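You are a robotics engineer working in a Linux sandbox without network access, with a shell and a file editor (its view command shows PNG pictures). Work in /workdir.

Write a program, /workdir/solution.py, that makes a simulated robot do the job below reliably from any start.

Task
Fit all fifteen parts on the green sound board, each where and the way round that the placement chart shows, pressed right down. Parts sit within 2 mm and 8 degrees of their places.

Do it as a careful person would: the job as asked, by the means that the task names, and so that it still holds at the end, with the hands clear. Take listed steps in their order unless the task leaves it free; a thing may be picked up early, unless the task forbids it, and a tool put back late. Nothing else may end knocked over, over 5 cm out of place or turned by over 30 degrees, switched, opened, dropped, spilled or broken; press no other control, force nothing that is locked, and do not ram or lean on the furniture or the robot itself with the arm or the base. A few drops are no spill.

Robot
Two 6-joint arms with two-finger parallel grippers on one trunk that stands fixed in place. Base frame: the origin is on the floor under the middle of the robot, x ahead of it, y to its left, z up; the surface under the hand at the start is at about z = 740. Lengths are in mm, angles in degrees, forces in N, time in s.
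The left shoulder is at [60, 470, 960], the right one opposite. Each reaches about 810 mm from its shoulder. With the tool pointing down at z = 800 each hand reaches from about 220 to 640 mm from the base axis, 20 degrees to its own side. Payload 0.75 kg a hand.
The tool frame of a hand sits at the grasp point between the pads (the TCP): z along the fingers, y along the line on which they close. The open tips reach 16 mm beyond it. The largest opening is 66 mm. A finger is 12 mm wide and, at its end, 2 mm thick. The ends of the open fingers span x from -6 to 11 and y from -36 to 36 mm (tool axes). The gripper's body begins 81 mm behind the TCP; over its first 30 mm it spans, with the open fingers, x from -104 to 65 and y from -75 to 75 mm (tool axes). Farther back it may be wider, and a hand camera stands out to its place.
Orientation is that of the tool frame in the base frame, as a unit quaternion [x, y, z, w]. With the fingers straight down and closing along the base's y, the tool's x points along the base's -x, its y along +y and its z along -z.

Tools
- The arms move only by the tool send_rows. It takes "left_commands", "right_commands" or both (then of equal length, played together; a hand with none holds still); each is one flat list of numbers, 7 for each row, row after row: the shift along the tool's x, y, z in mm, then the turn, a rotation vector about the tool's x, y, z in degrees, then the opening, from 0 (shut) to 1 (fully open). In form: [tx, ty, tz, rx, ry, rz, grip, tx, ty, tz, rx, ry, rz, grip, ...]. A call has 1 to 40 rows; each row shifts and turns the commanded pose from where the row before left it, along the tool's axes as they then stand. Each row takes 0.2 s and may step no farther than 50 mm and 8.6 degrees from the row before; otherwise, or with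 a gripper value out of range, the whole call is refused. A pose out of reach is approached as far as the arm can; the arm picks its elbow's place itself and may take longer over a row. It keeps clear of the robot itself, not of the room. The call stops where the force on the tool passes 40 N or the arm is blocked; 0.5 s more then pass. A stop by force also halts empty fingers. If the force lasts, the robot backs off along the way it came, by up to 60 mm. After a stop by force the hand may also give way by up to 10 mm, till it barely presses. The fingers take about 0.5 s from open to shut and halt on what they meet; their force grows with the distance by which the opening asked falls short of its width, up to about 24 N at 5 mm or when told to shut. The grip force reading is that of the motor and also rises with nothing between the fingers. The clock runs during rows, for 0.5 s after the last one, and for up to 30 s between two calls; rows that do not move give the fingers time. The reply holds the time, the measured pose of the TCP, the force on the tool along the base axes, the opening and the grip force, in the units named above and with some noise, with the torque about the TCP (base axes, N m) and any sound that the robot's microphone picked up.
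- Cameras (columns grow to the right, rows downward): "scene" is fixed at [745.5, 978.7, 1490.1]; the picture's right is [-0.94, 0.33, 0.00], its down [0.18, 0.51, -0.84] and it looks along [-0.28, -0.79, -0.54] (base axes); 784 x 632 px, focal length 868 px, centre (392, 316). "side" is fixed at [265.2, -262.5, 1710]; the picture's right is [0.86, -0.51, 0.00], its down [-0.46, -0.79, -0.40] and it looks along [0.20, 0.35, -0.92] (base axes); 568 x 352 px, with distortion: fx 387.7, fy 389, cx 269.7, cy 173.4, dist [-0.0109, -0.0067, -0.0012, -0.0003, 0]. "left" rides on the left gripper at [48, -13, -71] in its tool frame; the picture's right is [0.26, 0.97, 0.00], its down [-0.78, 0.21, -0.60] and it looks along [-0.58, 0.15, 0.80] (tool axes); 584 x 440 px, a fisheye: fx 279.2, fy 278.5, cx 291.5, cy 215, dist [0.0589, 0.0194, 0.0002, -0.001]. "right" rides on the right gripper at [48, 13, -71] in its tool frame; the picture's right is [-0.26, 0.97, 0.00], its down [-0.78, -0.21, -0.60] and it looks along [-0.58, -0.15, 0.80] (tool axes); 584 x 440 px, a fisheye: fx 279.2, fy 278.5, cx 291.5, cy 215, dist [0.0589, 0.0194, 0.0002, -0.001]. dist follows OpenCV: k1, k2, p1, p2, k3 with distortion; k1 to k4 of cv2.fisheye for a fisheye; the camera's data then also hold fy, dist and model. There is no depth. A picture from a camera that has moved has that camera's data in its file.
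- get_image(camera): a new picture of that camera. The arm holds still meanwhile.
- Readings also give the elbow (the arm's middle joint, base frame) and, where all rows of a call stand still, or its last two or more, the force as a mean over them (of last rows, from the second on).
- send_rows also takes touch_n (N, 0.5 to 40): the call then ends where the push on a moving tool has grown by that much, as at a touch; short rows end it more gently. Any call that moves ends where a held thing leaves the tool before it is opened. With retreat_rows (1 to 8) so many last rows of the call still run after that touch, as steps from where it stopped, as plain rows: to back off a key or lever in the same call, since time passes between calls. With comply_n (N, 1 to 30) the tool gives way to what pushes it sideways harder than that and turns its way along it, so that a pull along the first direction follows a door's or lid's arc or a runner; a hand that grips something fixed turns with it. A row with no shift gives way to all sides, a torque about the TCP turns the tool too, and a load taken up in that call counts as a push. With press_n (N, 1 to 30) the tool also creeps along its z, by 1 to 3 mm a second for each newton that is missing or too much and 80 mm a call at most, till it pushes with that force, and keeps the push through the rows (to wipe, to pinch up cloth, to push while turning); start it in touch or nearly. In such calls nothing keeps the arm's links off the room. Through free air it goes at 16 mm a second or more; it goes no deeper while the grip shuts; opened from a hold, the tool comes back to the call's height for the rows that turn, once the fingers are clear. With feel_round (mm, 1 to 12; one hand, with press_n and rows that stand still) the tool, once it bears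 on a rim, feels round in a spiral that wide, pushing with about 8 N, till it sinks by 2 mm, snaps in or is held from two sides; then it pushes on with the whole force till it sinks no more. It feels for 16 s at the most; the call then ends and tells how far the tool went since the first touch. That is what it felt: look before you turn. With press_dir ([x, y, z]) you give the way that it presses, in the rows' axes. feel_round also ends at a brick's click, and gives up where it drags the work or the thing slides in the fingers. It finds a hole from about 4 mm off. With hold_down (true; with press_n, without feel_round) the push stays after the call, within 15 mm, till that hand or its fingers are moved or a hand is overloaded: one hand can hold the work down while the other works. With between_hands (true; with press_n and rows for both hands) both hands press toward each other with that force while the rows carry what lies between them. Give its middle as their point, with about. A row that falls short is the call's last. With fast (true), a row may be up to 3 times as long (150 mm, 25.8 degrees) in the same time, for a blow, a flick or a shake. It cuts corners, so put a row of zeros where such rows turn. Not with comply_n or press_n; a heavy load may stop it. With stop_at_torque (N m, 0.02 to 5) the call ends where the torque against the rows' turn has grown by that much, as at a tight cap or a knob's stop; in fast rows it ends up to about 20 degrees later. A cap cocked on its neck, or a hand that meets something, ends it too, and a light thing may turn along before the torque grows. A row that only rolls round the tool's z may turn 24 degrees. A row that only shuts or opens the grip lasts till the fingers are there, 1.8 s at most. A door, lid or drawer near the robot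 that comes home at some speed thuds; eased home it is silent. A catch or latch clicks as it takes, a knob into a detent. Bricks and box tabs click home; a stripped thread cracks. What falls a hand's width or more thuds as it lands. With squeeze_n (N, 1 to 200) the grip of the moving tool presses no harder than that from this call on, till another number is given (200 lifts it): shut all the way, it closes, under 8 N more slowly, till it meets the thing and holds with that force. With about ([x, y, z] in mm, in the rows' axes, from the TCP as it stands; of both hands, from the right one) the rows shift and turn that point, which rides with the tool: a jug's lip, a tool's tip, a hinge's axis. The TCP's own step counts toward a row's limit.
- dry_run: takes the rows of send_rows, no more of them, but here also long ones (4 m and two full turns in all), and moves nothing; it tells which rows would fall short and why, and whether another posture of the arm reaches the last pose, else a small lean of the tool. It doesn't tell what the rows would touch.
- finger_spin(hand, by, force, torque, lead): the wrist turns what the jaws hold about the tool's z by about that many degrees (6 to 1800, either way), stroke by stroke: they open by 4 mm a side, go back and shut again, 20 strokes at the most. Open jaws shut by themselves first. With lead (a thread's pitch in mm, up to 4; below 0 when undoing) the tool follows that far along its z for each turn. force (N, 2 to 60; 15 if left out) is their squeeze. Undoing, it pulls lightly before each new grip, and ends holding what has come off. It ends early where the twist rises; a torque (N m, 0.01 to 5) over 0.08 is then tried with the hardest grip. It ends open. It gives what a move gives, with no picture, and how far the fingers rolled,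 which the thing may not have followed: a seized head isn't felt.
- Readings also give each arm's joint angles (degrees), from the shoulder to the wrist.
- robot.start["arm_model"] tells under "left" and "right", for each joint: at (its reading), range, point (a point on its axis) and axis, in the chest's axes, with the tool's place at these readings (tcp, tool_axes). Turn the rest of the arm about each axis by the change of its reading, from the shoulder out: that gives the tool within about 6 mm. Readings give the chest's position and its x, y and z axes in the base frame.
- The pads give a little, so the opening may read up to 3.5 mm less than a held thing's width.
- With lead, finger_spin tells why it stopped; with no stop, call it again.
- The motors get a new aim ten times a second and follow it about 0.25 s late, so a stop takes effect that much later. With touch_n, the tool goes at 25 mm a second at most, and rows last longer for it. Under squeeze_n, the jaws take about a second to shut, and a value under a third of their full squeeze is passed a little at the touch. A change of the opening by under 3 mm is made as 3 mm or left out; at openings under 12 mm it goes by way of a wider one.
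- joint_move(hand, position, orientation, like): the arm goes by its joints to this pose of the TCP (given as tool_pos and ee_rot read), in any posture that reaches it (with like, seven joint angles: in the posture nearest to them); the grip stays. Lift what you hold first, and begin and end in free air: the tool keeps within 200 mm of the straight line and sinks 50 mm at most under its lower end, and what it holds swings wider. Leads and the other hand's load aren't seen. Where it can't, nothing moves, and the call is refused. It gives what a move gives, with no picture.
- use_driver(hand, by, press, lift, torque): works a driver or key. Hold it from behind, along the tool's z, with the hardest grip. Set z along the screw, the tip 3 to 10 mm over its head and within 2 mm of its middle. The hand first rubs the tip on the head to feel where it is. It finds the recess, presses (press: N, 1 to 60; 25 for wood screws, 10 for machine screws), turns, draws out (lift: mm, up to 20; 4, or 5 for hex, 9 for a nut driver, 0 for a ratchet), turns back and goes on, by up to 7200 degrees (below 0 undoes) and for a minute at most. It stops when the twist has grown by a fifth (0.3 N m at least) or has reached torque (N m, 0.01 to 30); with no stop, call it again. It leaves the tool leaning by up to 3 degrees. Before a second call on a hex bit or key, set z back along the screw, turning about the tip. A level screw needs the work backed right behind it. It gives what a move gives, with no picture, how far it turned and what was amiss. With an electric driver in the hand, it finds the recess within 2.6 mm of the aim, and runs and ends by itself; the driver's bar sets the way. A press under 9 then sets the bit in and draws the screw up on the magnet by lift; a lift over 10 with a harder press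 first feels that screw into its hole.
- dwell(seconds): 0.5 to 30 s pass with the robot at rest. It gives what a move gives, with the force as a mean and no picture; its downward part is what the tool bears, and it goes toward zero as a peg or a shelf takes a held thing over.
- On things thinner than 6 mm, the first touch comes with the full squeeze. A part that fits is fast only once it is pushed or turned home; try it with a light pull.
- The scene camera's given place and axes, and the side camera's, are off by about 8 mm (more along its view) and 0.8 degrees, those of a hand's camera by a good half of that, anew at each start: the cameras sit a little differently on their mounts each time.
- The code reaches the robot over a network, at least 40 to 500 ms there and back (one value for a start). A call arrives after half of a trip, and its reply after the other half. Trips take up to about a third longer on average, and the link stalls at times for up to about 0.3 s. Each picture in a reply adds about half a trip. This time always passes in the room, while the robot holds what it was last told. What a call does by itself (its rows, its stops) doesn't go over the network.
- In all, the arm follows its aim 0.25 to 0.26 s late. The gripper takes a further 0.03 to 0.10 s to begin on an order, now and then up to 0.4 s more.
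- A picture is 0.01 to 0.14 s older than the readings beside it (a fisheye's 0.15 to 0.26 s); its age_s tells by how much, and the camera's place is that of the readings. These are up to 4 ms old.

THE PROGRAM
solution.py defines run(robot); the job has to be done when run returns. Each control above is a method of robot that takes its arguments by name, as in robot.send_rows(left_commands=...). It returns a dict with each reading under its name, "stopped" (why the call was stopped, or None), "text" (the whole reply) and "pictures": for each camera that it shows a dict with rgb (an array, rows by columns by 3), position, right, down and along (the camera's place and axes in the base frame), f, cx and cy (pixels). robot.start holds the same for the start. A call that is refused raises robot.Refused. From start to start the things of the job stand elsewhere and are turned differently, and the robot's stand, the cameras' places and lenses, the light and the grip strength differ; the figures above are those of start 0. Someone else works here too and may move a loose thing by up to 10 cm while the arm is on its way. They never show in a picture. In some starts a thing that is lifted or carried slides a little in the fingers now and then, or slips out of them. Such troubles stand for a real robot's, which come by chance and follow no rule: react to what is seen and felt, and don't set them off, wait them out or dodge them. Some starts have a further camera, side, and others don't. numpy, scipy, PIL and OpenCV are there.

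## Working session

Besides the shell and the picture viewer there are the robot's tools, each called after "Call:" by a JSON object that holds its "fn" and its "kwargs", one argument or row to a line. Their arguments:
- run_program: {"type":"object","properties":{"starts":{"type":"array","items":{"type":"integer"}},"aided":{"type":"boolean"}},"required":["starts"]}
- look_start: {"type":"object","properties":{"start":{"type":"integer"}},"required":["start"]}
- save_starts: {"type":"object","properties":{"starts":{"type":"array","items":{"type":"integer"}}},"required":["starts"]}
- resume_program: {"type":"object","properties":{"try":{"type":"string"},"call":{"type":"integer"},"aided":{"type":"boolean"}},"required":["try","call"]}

Start 0 reads:
time_s: 0.0
left_tool_pos: [384.2, 282.4, 1070.6]
left_ee_rot: [0.002, 1.0, 0.002, -0.007]
left_contact_force: [-0.1, -0.2, -0.3]
left_moment: [-0.01, 0.01, -0.01]
left_width: 66.1
left_finger_force: 0.0
left_joint angles: [30.0, 3.5, 0.0, 83.7, 0.1, 93.6, 29.8]
left_elbow: [127.0, 431.0, 1255.9]
right_tool_pos: [288.4, -15.2, 1075.2]
right_ee_rot: [-0.003, 1.0, -0.004, -0.002]
right_contact_force: [0.7, 0.6, 0.4]
right_moment: [0.02, -0.02, -0.02]
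right_width: 66.1
right_finger_force: 0.2
right_joint angles: [63.3, 39.1, 0.0, 27.5, 0.0, 113.9, 63.0]
right_elbow: [166.1, -260.1, 1155.1]
chest position: [0.1, 0.1, 960.1]
chest axes: [[1.0, 0.0, 0.0], [0.0, 1.0, 0.0], [0.0, 0.0, 1.0]]
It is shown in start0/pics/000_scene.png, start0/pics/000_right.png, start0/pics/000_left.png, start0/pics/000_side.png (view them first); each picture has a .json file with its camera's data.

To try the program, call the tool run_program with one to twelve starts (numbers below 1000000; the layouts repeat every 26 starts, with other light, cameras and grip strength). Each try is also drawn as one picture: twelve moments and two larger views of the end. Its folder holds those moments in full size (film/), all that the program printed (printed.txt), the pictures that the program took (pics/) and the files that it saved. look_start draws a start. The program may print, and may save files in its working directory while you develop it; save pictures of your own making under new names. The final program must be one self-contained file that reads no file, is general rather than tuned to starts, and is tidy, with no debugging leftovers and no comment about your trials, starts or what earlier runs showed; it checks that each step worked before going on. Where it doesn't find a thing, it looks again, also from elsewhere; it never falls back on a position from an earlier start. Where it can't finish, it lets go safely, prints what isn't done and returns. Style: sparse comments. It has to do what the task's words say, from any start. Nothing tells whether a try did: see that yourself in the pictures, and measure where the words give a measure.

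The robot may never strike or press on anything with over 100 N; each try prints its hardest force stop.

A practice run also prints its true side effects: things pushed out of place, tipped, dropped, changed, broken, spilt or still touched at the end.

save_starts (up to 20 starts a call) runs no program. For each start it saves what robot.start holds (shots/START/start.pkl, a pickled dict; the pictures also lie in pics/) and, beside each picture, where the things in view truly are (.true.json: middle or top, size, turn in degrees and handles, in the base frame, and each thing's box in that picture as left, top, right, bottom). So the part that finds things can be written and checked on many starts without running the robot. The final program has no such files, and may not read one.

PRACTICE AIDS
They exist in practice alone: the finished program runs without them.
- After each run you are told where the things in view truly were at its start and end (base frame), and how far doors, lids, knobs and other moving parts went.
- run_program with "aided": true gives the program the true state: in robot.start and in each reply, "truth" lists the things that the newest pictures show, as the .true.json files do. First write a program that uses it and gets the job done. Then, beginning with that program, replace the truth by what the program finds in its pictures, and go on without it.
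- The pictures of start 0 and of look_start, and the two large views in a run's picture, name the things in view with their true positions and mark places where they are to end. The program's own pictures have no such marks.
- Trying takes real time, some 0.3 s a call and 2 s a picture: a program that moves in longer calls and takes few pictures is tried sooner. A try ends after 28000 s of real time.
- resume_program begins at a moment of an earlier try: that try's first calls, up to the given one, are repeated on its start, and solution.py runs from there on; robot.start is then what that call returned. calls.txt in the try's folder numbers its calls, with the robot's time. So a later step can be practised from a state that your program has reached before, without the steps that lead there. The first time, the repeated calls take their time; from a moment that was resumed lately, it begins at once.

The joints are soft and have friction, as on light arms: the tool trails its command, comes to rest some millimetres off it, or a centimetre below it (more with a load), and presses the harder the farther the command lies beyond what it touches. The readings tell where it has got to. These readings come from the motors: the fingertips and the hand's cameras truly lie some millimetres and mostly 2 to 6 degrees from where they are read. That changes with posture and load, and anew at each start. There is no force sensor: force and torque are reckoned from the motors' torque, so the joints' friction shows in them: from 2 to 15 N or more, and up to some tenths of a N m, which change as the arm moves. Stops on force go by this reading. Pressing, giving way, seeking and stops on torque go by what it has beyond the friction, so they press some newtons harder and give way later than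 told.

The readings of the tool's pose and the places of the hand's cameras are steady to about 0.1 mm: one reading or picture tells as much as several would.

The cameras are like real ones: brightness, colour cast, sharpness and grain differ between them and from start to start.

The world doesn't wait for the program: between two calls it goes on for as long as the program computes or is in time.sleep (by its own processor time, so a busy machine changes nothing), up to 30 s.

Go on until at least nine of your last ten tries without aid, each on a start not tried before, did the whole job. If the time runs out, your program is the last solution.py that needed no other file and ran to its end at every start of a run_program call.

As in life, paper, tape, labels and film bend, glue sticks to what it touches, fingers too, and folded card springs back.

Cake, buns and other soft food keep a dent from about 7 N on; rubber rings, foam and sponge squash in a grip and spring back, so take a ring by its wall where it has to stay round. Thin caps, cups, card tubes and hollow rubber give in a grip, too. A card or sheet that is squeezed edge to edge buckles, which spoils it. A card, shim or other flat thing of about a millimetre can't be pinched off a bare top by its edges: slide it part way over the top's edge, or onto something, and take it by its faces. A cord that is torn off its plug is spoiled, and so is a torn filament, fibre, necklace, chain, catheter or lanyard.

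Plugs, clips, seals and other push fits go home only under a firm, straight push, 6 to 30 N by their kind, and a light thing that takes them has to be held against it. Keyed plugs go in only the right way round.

```bash
cd /workdir; ls -laR . | head -60; for f in start0/pics/*.json; do echo $f; cat $f; echo; done; nproc; free -g; python3 -c "import cv2, numpy, scipy; print(cv2.__version__, numpy.__version__, scipy.__version__)"; python3 --version
```

```text
.:
total 16
drwxr-xr-x  4 agent agent 4096 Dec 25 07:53 .
drwxr-xr-x 22 root  root  4096 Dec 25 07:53 ..
drwxr-xr-x  2 agent agent 4096 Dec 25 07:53 pics
drwxr-xr-x  3 agent agent 4096 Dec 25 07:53 start0

./pics:
total 8
drwxr-xr-x 2 agent agent 4096 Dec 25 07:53 .
drwxr-xr-x 4 agent agent 4096 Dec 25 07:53 ..

./start0:
total 12
drwxr-xr-x 3 agent agent 4096 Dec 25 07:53 .
drwxr-xr-x 4 agent agent 4096 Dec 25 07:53 ..
drwxr-xr-x 2 agent agent 4096 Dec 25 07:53 pics

./start0/pics:
total 1656
drwxr-xr-x 2 agent agent   4096 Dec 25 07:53 .
drwxr-xr-x 3 agent agent   4096 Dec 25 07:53 ..
-rw-r--r-- 1 agent agent    271 Jan  1  1970 000_left.json
-rw-r--r-- 1 agent agent 372174 Jan  1  1970 000_left.png
-rw-r--r-- 1 agent agent    271 Jan  1  1970 000_right.json
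-rw-r--r-- 1 agent agent 309454 Jan  1  1970 000_right.png
-rw-r--r-- 1 agent agent    194 Jan  1  1970 000_scene.json
-rw-r--r-- 1 agent agent 673563 Jan  1  1970 000_scene.png
-rw-r--r-- 1 agent agent    277 Jan  1  1970 000_side.json
-rw-r--r-- 1 agent agent 309309 Jan  1  1970 000_side.png
start0/pics/000_left.json
{"position": [338.3, 269.9, 1142.4], "right": [-0.2536, 0.9673, 0.0083], "down": [0.7838, 0.2005, 0.5879], "along": [0.5669, 0.1555, -0.8089], "f": 279.2, "cx": 291.5, "cy": 215.0, "fy": 278.5, "dist": [0.0589, 0.0194, 0.0002, -0.001], "model": "fisheye", "age_s": 0.205}
start0/pics/000_right.json
{"position": [241.6, -2.2, 1146.2], "right": [0.2507, 0.968, -0.0078], "down": [0.7785, -0.1968, 0.5959], "along": [0.5754, -0.1555, -0.8029], "f": 279.2, "cx": 291.5, "cy": 215.0, "fy": 278.5, "dist": [0.0589, 0.0194, 0.0002, -0.001], "model": "fisheye", "age_s": 0.171}
start0/pics/000_scene.json
{"position": [745.5, 978.7, 1490.1], "right": [-0.9429, 0.333, 0.0], "down": [0.1813, 0.5133, -0.8388], "along": [-0.2793, -0.791, -0.5444], "f": 868.2, "cx": 392.0, "cy": 316.0, "age_s": 0.022}
start0/pics/000_side.json
{"position": [265.2, -262.5, 1710.0], "right": [0.8626, -0.5058, 0.0], "down": [-0.4631, -0.7898, -0.4022], "along": [0.2035, 0.347, -0.9155], "f": 387.7, "cx": 269.7, "cy": 173.4, "fy": 389.0, "dist": [-0.0109, -0.0067, -0.0012, -0.0003, 0], "model": "radial", "age_s": 0.029}
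2
               total        used        free      shared  buff/cache   available
Mem:               3           0           3           0           0           3
Swap:              0           0           0
4.12.0 2.3.5 1.16.1
Python 3.13.15
```

View /workdir/start0/pics/000_scene.png

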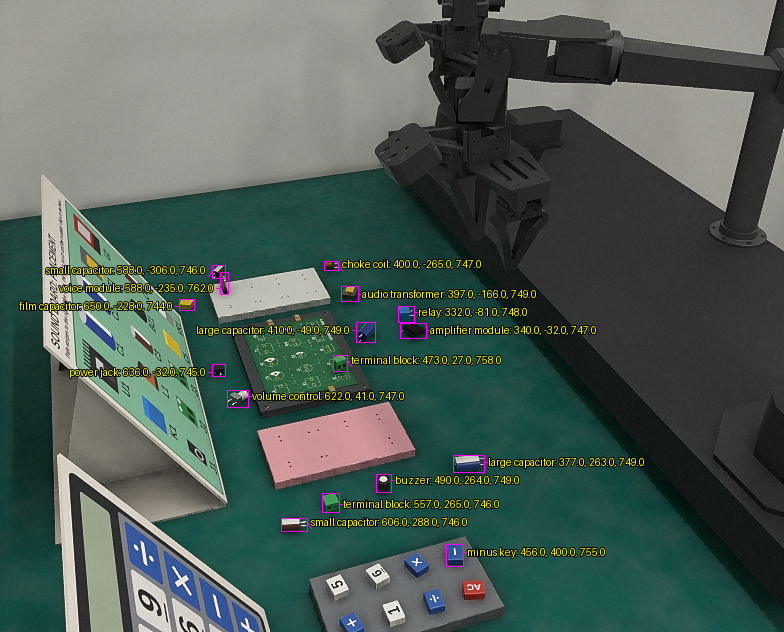

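View /workdir/start0/pics/000_right.png

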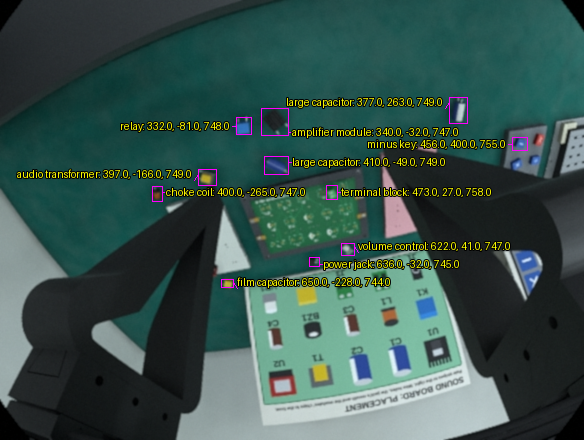

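View /workdir/start0/pics/000_left.png

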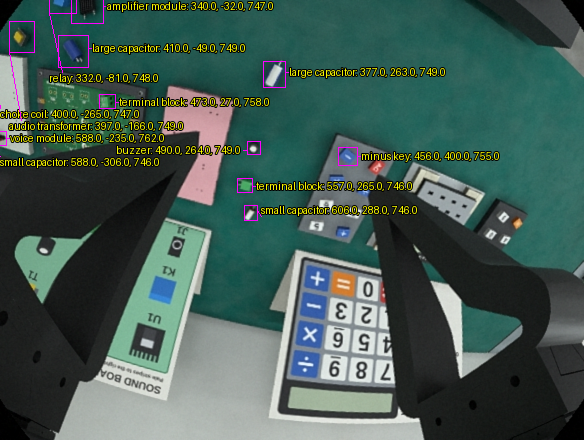

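View /workdir/start0/pics/000_side.png

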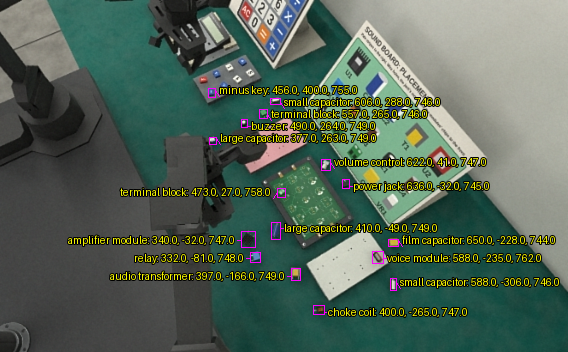

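Call:
{"fn": "save_starts", "kwargs": {
  "starts": [0,1,2,3,4,5,6,7,8,9,10,11,12,13,14,15,16,17,18,19]
}}

```text
shots/0: start.pkl, pics/000_scene.true.json, pics/000_right.true.json, pics/000_left.true.json, pics/000_side.true.json
shots/1: start.pkl, pics/000_scene.true.json, pics/000_right.true.json, pics/000_left.true.json, pics/000_side.true.json
shots/2: start.pkl, pics/000_scene.true.json, pics/000_right.true.json, pics/000_left.true.json, pics/000_side.true.json
shots/3: start.pkl, pics/000_scene.true.json, pics/000_right.true.json, pics/000_left.true.json, pics/000_side.true.json
shots/4: start.pkl, pics/000_scene.true.json, pics/000_right.true.json, pics/000_left.true.json, pics/000_side.true.json
shots/5: start.pkl, pics/000_scene.true.json, pics/000_right.true.json, pics/000_left.true.json, pics/000_side.true.json
shots/6: start.pkl, pics/000_scene.true.json, pics/000_right.true.json, pics/000_left.true.json, pics/000_side.true.json
shots/7: start.pkl, pics/000_scene.true.json, pics/000_right.true.json, pics/000_left.true.json, pics/000_side.true.json
shots/8: start.pkl, pics/000_scene.true.json, pics/000_right.true.json, pics/000_left.true.json, pics/000_side.true.json
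shots/9: start.pkl, pics/000_scene.true.json, pics/000_right.true.json, pics/000_left.true.json, pics/000_side.true.json
shots/10: start.pkl, pics/000_scene.true.json, pics/000_right.true.json, pics/000_left.true.json, pics/000_side.true.json
shots/11: start.pkl, pics/000_scene.true.json, pics/000_right.true.json, pics/000_left.true.json, pics/000_side.true.json
shots/12: start.pkl, pics/000_scene.true.json, pics/000_right.true.json, pics/000_left.true.json, pics/000_side.true.json
shots/13: start.pkl, pics/000_scene.true.json, pics/000_right.true.json, pics/000_left.true.json, pics/000_side.true.json
shots/14: start.pkl, pics/000_scene.true.json, pics/000_right.true.json, pics/000_left.true.json, pics/000_side.true.json
shots/15: start.pkl, pics/000_scene.true.json, pics/000_right.true.json, pics/000_left.true.json, pics/000_side.true.json
shots/16: start.pkl, pics/000_scene.true.json, pics/000_right.true.json, pics/000_left.true.json, pics/000_side.true.json
shots/17: start.pkl, pics/000_scene.true.json, pics/000_right.true.json, pics/000_left.true.json, pics/000_side.true.json
shots/18: start.pkl, pics/000_scene.true.json, pics/000_right.true.json, pics/000_left.true.json, pics/000_side.true.json
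shots/19: start.pkl, pics/000_scene.true.json, pics/000_right.true.json, pics/000_left.true.json, pics/000_side.true.json
```

Call:
{"fn": "look_start", "kwargs": {
  "start": 1
}}

```text
time_s: 0.0
left_tool_pos: [284.9, 46.9, 1038.0]
left_ee_rot: [0.003, 1.0, 0.008, -0.003]
left_contact_force: [0.0, -0.9, -0.3]
left_moment: [-0.04, 0.0, 0.02]
left_width: 66.1
left_finger_force: 0.1
left_joint angles: [62.1, 25.9, 0.0, 57.6, 0.0, 97.5, 61.7]
left_elbow: [147.2, 307.0, 1204.1]
right_tool_pos: [415.5, -320.0, 1039.4]
right_ee_rot: [0.0, 1.0, -0.003, -0.006]
right_contact_force: [0.2, 0.2, 0.0]
right_moment: [0.0, -0.02, -0.01]
right_width: 66.1
right_finger_force: 0.1
right_joint angles: [22.9, 5.7, 0.0, 86.9, 0.0, 88.2, 22.8]
right_elbow: [142.1, -435.1, 1253.0]
chest position: [-0.3, 0.2, 960.1]
chest axes: [[1.0, 0.0, 0.0], [0.0, 1.0, 0.0], [0.0, 0.0, 1.0]]
pictures: runs/002_start1/pics/000_scene.png, runs/002_start1/pics/000_right.png, runs/002_start1/pics/000_left.png, runs/002_start1/pics/000_side.png
```

```bash
cd /workdir; cat shots/0/pics/000_scene.true.json | python3 -m json.tool | head -150; python3 -c "
import pickle
d=pickle.load(open('shots/0/start.pkl','rb'))
for k,v in d.items():
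    if k=='pictures':
        for c,p in v.items(): print(c,{a:(b if a!='rgb' else b.shape) for a,b in p.items()})
    else: print(k,v)
"
```

```text
{
    "time_s": 0.0,
    "things": [
        {
            "name": "buzzer",
            "centre": [
                490.0,
                264.0,
                749.0
            ],
            "size": [
                17.0,
                17.0,
                19.0
            ],
            "yaw": -2.0,
            "tilt": 0,
            "foot_top_z": [
                740.0,
                759.0
            ],
            "box": [
                376,
                474,
                391,
                492
            ]
        },
        {
            "name": "power jack",
            "centre": [
                636.0,
                -32.0,
                745.0
            ],
            "size": [
                11.0,
                16.0,
                20.0
            ],
            "yaw": 77.0,
            "tilt": 90,
            "foot_top_z": [
                740.0,
                751.0
            ],
            "box": [
                212,
                364,
                225,
                376
            ]
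        },
        {
            "name": "relay",
            "centre": [
                332.0,
                -81.0,
                748.0
            ],
            "size": [
                19.0,
                16.0,
                23.0
            ],
            "yaw": 80.0,
            "tilt": 90,
            "foot_top_z": [
                740.0,
                755.0
            ],
            "box": [
                398,
                306,
                414,
                322
            ]
        },
        {
            "name": "terminal block",
            "centre": [
                557.0,
                265.0,
                746.0
            ],
            "size": [
                16.0,
                12.0,
                23.0
            ],
            "yaw": 180.0,
            "tilt": 90,
            "foot_top_z": [
                740.0,
                752.0
            ],
            "box": [
                322,
                493,
                339,
                512
            ]
        },
        {
            "name": "terminal block",
            "centre": [
                473.0,
                27.0,
                758.0
            ],
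            "size": [
                16.0,
                12.0,
                23.0
            ],
            "yaw": -168.0,
            "tilt": 0,
            "foot_top_z": [
                747.0,
                770.0
            ],
            "box": [
                333,
                355,
                347,
                371
            ]
        },
        {
            "name": "film capacitor",
            "centre": [
                650.0,
                -228.0,
                744.0
            ],
            "size": [
                19.0,
                9.0,
                23.0
            ],
            "yaw": 150.0,
            "tilt": 90,
            "foot_top_z": [
                740.0,
                749.0
            ],
            "box": [
                179,
                299,
                194,
stopped None
text time_s: 0.0
left_tool_pos: [384.2, 282.4, 1070.6]
left_ee_rot: [0.002, 1.0, 0.002, -0.007]
left_contact_force: [-0.1, -0.2, -0.3]
left_moment: [-0.01, 0.01, -0.01]
left_width: 66.1
left_finger_force: 0.0
left_joint angles: [30.0, 3.5, 0.0, 83.7, 0.1, 93.6, 29.8]
left_elbow: [127.0, 431.0, 1255.9]
right_tool_pos: [288.4, -15.2, 1075.2]
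right_ee_rot: [-0.003, 1.0, -0.004, -0.002]
right_contact_force: [0.7, 0.6, 0.4]
right_moment: [0.02, -0.02, -0.02]
right_width: 66.1
right_finger_force: 0.2
right_joint angles: [63.3, 39.1, 0.0, 27.5, 0.0, 113.9, 63.0]
right_elbow: [166.1, -260.1, 1155.1]
chest position: [0.1, 0.1, 960.1]
chest axes: [[1.0, 0.0, 0.0], [0.0, 1.0, 0.0], [0.0, 0.0, 1.0]]
time_s 0.0
left_tool_pos [384.2, 282.4, 1070.6]
left_ee_rot [0.002, 1.0, 0.002, -0.007]
left_contact_force [-0.1, -0.2, -0.3]
left_moment [-0.01, 0.01, -0.01]
left_width 66.1
left_finger_force 0.0
left_joint angles [30.0, 3.5, 0.0, 83.7, 0.1, 93.6, 29.8]
left_elbow [127.0, 431.0, 1255.9]
right_tool_pos [288.4, -15.2, 1075.2]
right_ee_rot [-0.003, 1.0, -0.004, -0.002]
right_contact_force [0.7, 0.6, 0.4]
right_moment [0.02, -0.02, -0.02]
right_width 66.1
right_finger_force 0.2
right_joint angles [63.3, 39.1, 0.0, 27.5, 0.0, 113.9, 63.0]
right_elbow [166.1, -260.1, 1155.1]
chest position [0.1, 0.1, 960.1]
chest axes [[1.0, 0.0, 0.0], [0.0, 1.0, 0.0], [0.0, 0.0, 1.0]]
scene {'position': array([ 745.5,  978.7, 1490.1]), 'right': array([-0.9429,  0.333 ,  0.    ]), 'down': array([ 0.1813,  0.5133, -0.8388]), 'along': array([-0.2793, -0.791 , -0.5444]), 'f': 868.2, 'cx': 392.0, 'cy': 316.0, 'age_s': 0.022, 'rgb': (632, 784, 3)}
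right {'position': array([ 241.6,   -2.2, 1146.2]), 'right': array([ 0.2507,  0.968 , -0.0078]), 'down': array([ 0.7785, -0.1968,  0.5959]), 'along': array([ 0.5754, -0.1555, -0.8029]), 'f': 279.2, 'cx': 291.5, 'cy': 215.0, 'fy': 278.5, 'dist': array([ 0.0589,  0.0194,  0.0002, -0.001 ]), 'model': 'fisheye', 'age_s': 0.171, 'rgb': (440, 584, 3)}
left {'position': array([ 338.3,  269.9, 1142.4]), 'right': array([-0.2536,  0.9673,  0.0083]), 'down': array([0.7838, 0.2005, 0.5879]), 'along': array([ 0.5669,  0.1555, -0.8089]), 'f': 279.2, 'cx': 291.5, 'cy': 215.0, 'fy': 278.5, 'dist': array([ 0.0589,  0.0194,  0.0002, -0.001 ]), 'model': 'fisheye', 'age_s': 0.205, 'rgb': (440, 584, 3)}
side {'position': array([ 265.2, -262.5, 1710. ]), 'right': array([ 0.8626, -0.5058,  0.    ]), 'down': array([-0.4631, -0.7898, -0.4022]), 'along': array([ 0.2035,  0.347 , -0.9155]), 'f': 387.7, 'cx': 269.7, 'cy': 173.4, 'fy': 389.0, 'dist': array([-0.0109, -0.0067, -0.0012, -0.0003,  0.    ]), 'model': 'radial', 'age_s': 0.029, 'rgb': (352, 568, 3)}
arm_model {'left': {'at': [30.0, 3.53, 0.0, 83.69, 0.13, 93.64, 29.8], 'range': [[-175.0, 175.0], [-104.0, 70.0], [0.0, 0.0], [2.0, 178.0], [-175.0, 175.0], [-105.0, 126.0], [-175.0, 175.0]], 'point': [[60.0, 470.0, -48.0], [60.0, 470.0, 0.0], [60.0, 470.0, 0.0], [127.5, 431.0, 295.8], [300.5, 331.2, 305.5], [387.0, 281.2, 310.3], [385.5, 281.8, 205.6]], 'axis': [[0.0, 0.0, -1.0], [0.5, 0.866, 0.0], [0.0, 0.0, 0.0], [0.5, 0.866, 0.0], [-0.865, 0.4994, -0.0484], [0.5001, 0.866, -0.0022], [0.0141, -0.0056, 0.9999]], 'slides': [False, False, False, False, False, False, False], 'tcp': [384.2, 282.3, 110.6], 'tool_axes': [[-0.9999, 0.0028, 0.0133], [0.0029, 1.0, 0.0055], [-0.0133, 0.0056, -0.9999]]}, 'right': {'at': [63.33, 39.08, 0.0, 27.45, 0.02,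 113.95, 63.01], 'range': [[-175.0, 175.0], [-104.0, 70.0], [0.0, 0.0], [2.0, 178.0], [-175.0, 175.0], [-105.0, 126.0], [-175.0, 175.0]], 'point': [[60.0, -470.0, -48.1], [60.0, -470.0, 0.0], [60.0, -470.0, 0.0], [165.6, -259.7, 195.3], [248.0, -95.7, 275.0], [289.1, -13.8, 314.8], [288.7, -14.5, 210.1]], 'axis': [[0.0, 0.0, 1.0], [-0.8936, 0.4488, 0.0], [0.0, 0.0, 0.0], [-0.8936, 0.4488, 0.0], [0.4117, 0.8197, 0.3982], [-0.8937, 0.4486, 0.0003], [-0.0041, -0.0074, -1.0]], 'slides': [False, False, False, False, False, False, False], 'tcp': [288.4, -15.2, 115.1], 'tool_axes': [[-1.0, -0.0051, 0.0033], [-0.0051, 1.0, -0.0073], [-0.0033, -0.0073, -1.0]]}}
```

View /workdir/runs/002_start1/pics/000_scene.png

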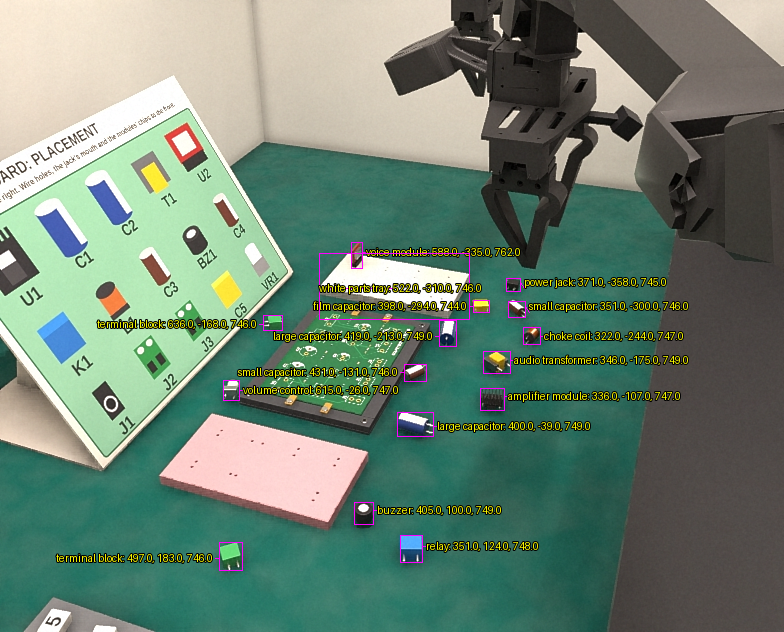

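View /workdir/runs/002_start1/pics/000_left.png

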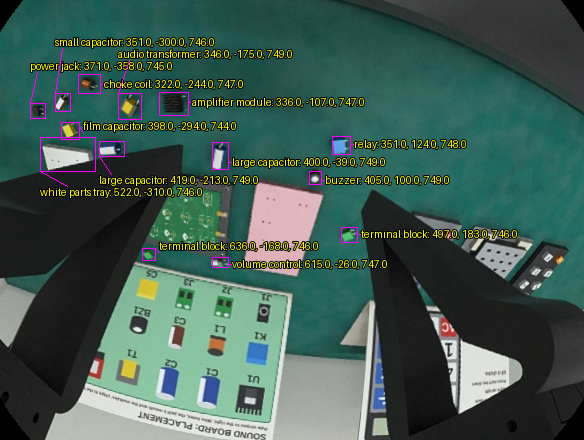

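```bash
cd /workdir; cat > show_truth.py <<'E'
import json,sys,glob
for s in sys.argv[1:]:
    th={}
    extra=set()
    for f in sorted(glob.glob(f'shots/{s}/pics/*.true.json')):
        d=json.load(open(f))
        extra|=set(d.keys())
        for t in d['things']:
            k=(t['name'],tuple(t.get('centre',t.get('top',[]))))
            t=dict(t); t.pop('box',None)
            th[k]=t
    print('== start',s,extra)
    for k in sorted(th):
        t=th[k]
        print('  ',t['name'].ljust(20),{a:b for a,b in t.items() if a!='name'})
E
python3 show_truth.py 0 1 2 3
```

```text
== start 0 {'time_s', 'things'}
   amplifier module     {'centre': [340.0, -32.0, 747.0], 'size': [24.0, 14.0, 35.0], 'yaw': -64.0, 'tilt': 105, 'foot_top_z': [736.0, 758.0]}
   audio transformer    {'centre': [397.0, -166.0, 749.0], 'size': [22.0, 18.0, 27.0], 'yaw': 146.0, 'tilt': 90, 'foot_top_z': [740.0, 758.0]}
   buzzer               {'centre': [490.0, 264.0, 749.0], 'size': [17.0, 17.0, 19.0], 'yaw': -2.0, 'tilt': 0, 'foot_top_z': [740.0, 759.0]}
   choke coil           {'centre': [400.0, -265.0, 747.0], 'size': [15.0, 15.0, 24.0], 'yaw': 159.0, 'tilt': 90, 'foot_top_z': [740.0, 755.0]}
   film capacitor       {'centre': [650.0, -228.0, 744.0], 'size': [19.0, 9.0, 23.0], 'yaw': 150.0, 'tilt': 90, 'foot_top_z': [740.0, 749.0]}
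   large capacitor      {'centre': [377.0, 263.0, 749.0], 'size': [18.0, 18.0, 37.0], 'yaw': 170.0, 'tilt': 90, 'foot_top_z': [740.0, 758.0]}
   large capacitor      {'centre': [410.0, -49.0, 749.0], 'size': [18.0, 18.0, 37.0], 'yaw': -45.0, 'tilt': 90, 'foot_top_z': [739.0, 759.0]}
   minus key            {'centre': [456.0, 400.0, 755.0], 'size': [22.0, 17.0, 20.0], 'yaw': -109.0, 'tilt': 0, 'foot_top_z': [745.0, 765.0]}
   power jack           {'centre': [636.0, -32.0, 745.0], 'size': [11.0, 16.0, 20.0], 'yaw': 77.0, 'tilt': 90, 'foot_top_z': [740.0, 751.0]}
   relay                {'centre': [332.0, -81.0, 748.0], 'size': [19.0, 16.0, 23.0], 'yaw': 80.0, 'tilt': 90, 'foot_top_z': [740.0, 755.0]}
   small capacitor      {'centre': [588.0, -306.0, 746.0], 'size': [13.0, 13.0, 28.0], 'yaw': 51.0, 'tilt': 90, 'foot_top_z': [740.0, 753.0]}
   small capacitor      {'centre': [606.0, 288.0, 746.0], 'size': [13.0, 13.0, 28.0], 'yaw': 165.0, 'tilt': 90, 'foot_top_z': [740.0, 753.0]}
   terminal block       {'centre': [473.0, 27.0, 758.0], 'size': [16.0, 12.0, 23.0], 'yaw': -168.0, 'tilt': 0, 'foot_top_z': [747.0, 770.0]}
   terminal block       {'centre': [557.0, 265.0, 746.0], 'size': [16.0, 12.0, 23.0], 'yaw': 180.0, 'tilt': 90, 'foot_top_z': [740.0, 752.0]}
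   voice module         {'centre': [588.0, -235.0, 762.0], 'size': [26.0, 7.0, 34.0], 'yaw': -90.0, 'tilt': 0, 'foot_top_z': [745.0, 779.0]}
   volume control       {'centre': [622.0, 41.0, 747.0], 'size': [15.0, 14.0, 29.0], 'yaw': -57.0, 'tilt': 94, 'foot_top_z': [739.0, 755.0]}
== start 1 {'time_s', 'things'}
   amplifier module     {'centre': [336.0, -107.0, 747.0], 'size': [24.0, 14.0, 35.0], 'yaw': 11.0, 'tilt': 105, 'foot_top_z': [736.0, 758.0]}
   audio transformer    {'centre': [346.0, -175.0, 749.0], 'size': [22.0, 18.0, 27.0], 'yaw': 59.0, 'tilt': 90, 'foot_top_z': [740.0, 758.0]}
   buzzer               {'centre': [405.0, 100.0, 749.0], 'size': [17.0, 17.0, 19.0], 'yaw': -157.0, 'tilt': 0, 'foot_top_z': [740.0, 759.0]}
   choke coil           {'centre': [322.0, -244.0, 747.0], 'size': [15.0, 15.0, 24.0], 'yaw': 76.0, 'tilt': 90, 'foot_top_z': [740.0, 755.0]}
   film capacitor       {'centre': [398.0, -294.0, 744.0], 'size': [19.0, 9.0, 23.0], 'yaw': 22.0, 'tilt': 90, 'foot_top_z': [740.0, 749.0]}
   large capacitor      {'centre': [400.0, -39.0, 749.0], 'size': [18.0, 18.0, 37.0], 'yaw': 176.0, 'tilt': 90, 'foot_top_z': [740.0, 758.0]}
   large capacitor      {'centre': [419.0, -213.0, 749.0], 'size': [18.0, 18.0, 37.0], 'yaw': 101.0, 'tilt': 90, 'foot_top_z': [740.0, 758.0]}
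   power jack           {'centre': [371.0, -358.0, 745.0], 'size': [11.0, 16.0, 20.0], 'yaw': 89.0, 'tilt': 90, 'foot_top_z': [740.0, 751.0]}
   relay                {'centre': [351.0, 124.0, 748.0], 'size': [19.0, 16.0, 23.0], 'yaw': 19.0, 'tilt': 90, 'foot_top_z': [740.0, 755.0]}
   small capacitor      {'centre': [351.0, -300.0, 746.0], 'size': [13.0, 13.0, 28.0], 'yaw': 139.0, 'tilt': 90, 'foot_top_z': [740.0, 753.0]}
   small capacitor      {'centre': [431.0, -131.0, 746.0], 'size': [13.0, 13.0, 28.0], 'yaw': -122.0, 'tilt': 90, 'foot_top_z': [740.0, 753.0]}
   terminal block       {'centre': [497.0, 183.0, 746.0], 'size': [16.0, 12.0, 23.0], 'yaw': 41.0, 'tilt': 90, 'foot_top_z': [740.0, 752.0]}
   terminal block       {'centre': [636.0, -168.0, 746.0], 'size': [16.0, 12.0, 23.0], 'yaw': -58.0, 'tilt': 90, 'foot_top_z': [740.0, 752.0]}
   voice module         {'centre': [588.0, -335.0, 762.0], 'size': [26.0, 7.0, 34.0], 'yaw': -90.0, 'tilt': 0, 'foot_top_z': [745.0, 779.0]}
   volume control       {'centre': [615.0, -26.0, 747.0], 'size': [15.0, 14.0, 29.0], 'yaw': 21.0, 'tilt': 94, 'foot_top_z': [739.0, 755.0]}
   white parts tray     {'centre': [522.0, -310.0, 746.0], 'size': [100.0, 180.0, 12.0], 'yaw': -90.0, 'tilt': 0, 'foot_top_z': [740.0, 752.0]}
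== start 2 {'time_s', 'things'}
   amplifier module     {'centre': [424.0, -154.0, 747.0], 'size': [24.0, 14.0, 35.0], 'yaw': 31.0, 'tilt': 105, 'foot_top_z': [736.0, 758.0]}
   audio transformer    {'centre': [499.0, -336.0, 749.0], 'size': [22.0, 18.0, 27.0], 'yaw': 144.0, 'tilt': 90, 'foot_top_z': [740.0, 758.0]}
   buzzer               {'centre': [429.0, -76.0, 748.0], 'size': [17.0, 17.0, 19.0], 'yaw': 91.0, 'tilt': 90, 'foot_top_z': [737.0, 760.0]}
   choke coil           {'centre': [621.0, -319.0, 747.0], 'size': [15.0, 15.0, 24.0], 'yaw': 157.0, 'tilt': 90, 'foot_top_z': [740.0, 755.0]}
   film capacitor       {'centre': [340.0, -1.0, 744.0], 'size': [19.0, 9.0, 23.0], 'yaw': 81.0, 'tilt': 90, 'foot_top_z': [740.0, 749.0]}
   large capacitor      {'centre': [302.0, -204.0, 749.0], 'size': [18.0, 18.0, 37.0], 'yaw': -30.0, 'tilt': 90, 'foot_top_z': [740.0, 758.0]}
   large capacitor      {'centre': [436.0, 306.0, 749.0], 'size': [18.0, 18.0, 37.0], 'yaw': -62.0, 'tilt': 90, 'foot_top_z': [740.0, 758.0]}
   pink parts tray      {'centre': [522.0, 170.0, 746.0], 'size': [100.0, 180.0, 12.0], 'yaw': -90.0, 'tilt': 0, 'foot_top_z': [740.0, 752.0]}
   power jack           {'centre': [321.0, -40.0, 745.0], 'size': [11.0, 16.0, 20.0], 'yaw': -138.0, 'tilt': 90, 'foot_top_z': [740.0, 751.0]}
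   relay                {'centre': [383.0, 216.0, 748.0], 'size': [19.0, 16.0, 23.0], 'yaw': -83.0, 'tilt': 90, 'foot_top_z': [740.0, 755.0]}
   small capacitor      {'centre': [580.0, 108.0, 746.0], 'size': [13.0, 13.0, 28.0], 'yaw': -179.0, 'tilt': 90, 'foot_top_z': [740.0, 753.0]}
   small capacitor      {'centre': [639.0, 66.0, 746.0], 'size': [13.0, 13.0, 28.0], 'yaw': 62.0, 'tilt': 90, 'foot_top_z': [740.0, 753.0]}
   terminal block       {'centre': [567.0, 314.0, 746.0], 'size': [16.0, 12.0, 23.0], 'yaw': 68.0, 'tilt': 90, 'foot_top_z': [740.0, 752.0]}
   terminal block       {'centre': [617.0, 286.0, 746.0], 'size': [16.0, 12.0, 23.0], 'yaw': -168.0, 'tilt': 90, 'foot_top_z': [740.0, 752.0]}
   voice module         {'centre': [639.0, -218.0, 762.0], 'size': [26.0, 7.0, 34.0], 'yaw': -90.0, 'tilt': 0, 'foot_top_z': [745.0, 779.0]}
   volume control       {'centre': [519.0, 256.0, 747.0], 'size': [15.0, 14.0, 29.0], 'yaw': 25.0, 'tilt': 94, 'foot_top_z': [739.0, 755.0]}
== start 3 {'time_s', 'things'}
   amplifier module     {'centre': [364.0, 89.0, 747.0], 'size': [24.0, 14.0, 35.0], 'yaw': 22.0, 'tilt': 105, 'foot_top_z': [736.0, 758.0]}
   audio transformer    {'centre': [299.0, -75.0, 749.0], 'size': [22.0, 18.0, 27.0], 'yaw': 104.0, 'tilt': 90, 'foot_top_z': [740.0, 758.0]}
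   buzzer               {'centre': [427.0, -39.0, 748.0], 'size': [17.0, 17.0, 19.0], 'yaw': 88.0, 'tilt': 90, 'foot_top_z': [737.0, 760.0]}
   choke coil           {'centre': [347.0, -322.0, 747.0], 'size': [15.0, 15.0, 24.0], 'yaw': -67.0, 'tilt': 90, 'foot_top_z': [740.0, 755.0]}
   film capacitor       {'centre': [479.0, -86.0, 758.0], 'size': [19.0, 9.0, 23.0], 'yaw': -78.0, 'tilt': 0, 'foot_top_z': [747.0, 770.0]}
   large capacitor      {'centre': [321.0, -137.0, 749.0], 'size': [18.0, 18.0, 37.0], 'yaw': 25.0, 'tilt': 90, 'foot_top_z': [740.0, 758.0]}
   large capacitor      {'centre': [359.0, -22.0, 749.0], 'size': [18.0, 18.0, 37.0], 'yaw': 172.0, 'tilt': 90, 'foot_top_z': [740.0, 758.0]}
   power jack           {'centre': [538.0, -336.0, 745.0], 'size': [11.0, 16.0, 20.0], 'yaw': 169.0, 'tilt': 90, 'foot_top_z': [740.0, 751.0]}
   relay                {'centre': [609.0, 91.0, 748.0], 'size': [19.0, 16.0, 23.0], 'yaw': -162.0, 'tilt': 90, 'foot_top_z': [740.0, 755.0]}
   small capacitor      {'centre': [433.0, 298.0, 746.0], 'size': [13.0, 13.0, 28.0], 'yaw': 101.0, 'tilt': 90, 'foot_top_z': [740.0, 753.0]}
   small capacitor      {'centre': [611.0, -20.0, 746.0], 'size': [13.0, 13.0, 28.0], 'yaw': -92.0, 'tilt': 90, 'foot_top_z': [740.0, 753.0]}
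   terminal block       {'centre': [631.0, 292.0, 746.0], 'size': [16.0, 12.0, 23.0], 'yaw': -94.0, 'tilt': 90, 'foot_top_z': [740.0, 752.0]}
   terminal block       {'centre': [670.0, 217.0, 746.0], 'size': [16.0, 12.0, 23.0], 'yaw': -69.0, 'tilt': 90, 'foot_top_z': [740.0, 752.0]}
   voice module         {'centre': [595.0, -234.0, 762.0], 'size': [26.0, 7.0, 34.0], 'yaw': -91.0, 'tilt': 0, 'foot_top_z': [745.0, 779.0]}
   volume control       {'centre': [360.0, -80.0, 747.0], 'size': [15.0, 14.0, 29.0], 'yaw': -120.0, 'tilt': 94, 'foot_top_z': [739.0, 755.0]}
   white parts tray     {'centre': [529.0, -208.0, 746.0], 'size': [100.0, 180.0, 12.0], 'yaw': -91.0, 'tilt': 0, 'foot_top_z': [740.0, 752.0]}
```

Call:
{"fn": "save_starts", "kwargs": {
  "starts": [20,21,22,23,24,25,26,27]
}}

```text
shots/20: start.pkl, pics/000_scene.true.json, pics/000_right.true.json, pics/000_left.true.json, pics/000_side.true.json
shots/21: start.pkl, pics/000_scene.true.json, pics/000_right.true.json, pics/000_left.true.json, pics/000_side.true.json
shots/22: start.pkl, pics/000_scene.true.json, pics/000_right.true.json, pics/000_left.true.json, pics/000_side.true.json
shots/23: start.pkl, pics/000_scene.true.json, pics/000_right.true.json, pics/000_left.true.json, pics/000_side.true.json
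shots/24: start.pkl, pics/000_scene.true.json, pics/000_right.true.json, pics/000_left.true.json, pics/000_side.true.json
shots/25: start.pkl, pics/000_scene.true.json, pics/000_right.true.json, pics/000_left.true.json, pics/000_side.true.json
shots/26: start.pkl, pics/000_scene.true.json, pics/000_right.true.json, pics/000_left.true.json, pics/000_side.true.json
shots/27: start.pkl, pics/000_scene.true.json, pics/000_right.true.json, pics/000_left.true.json, pics/000_side.true.json
```

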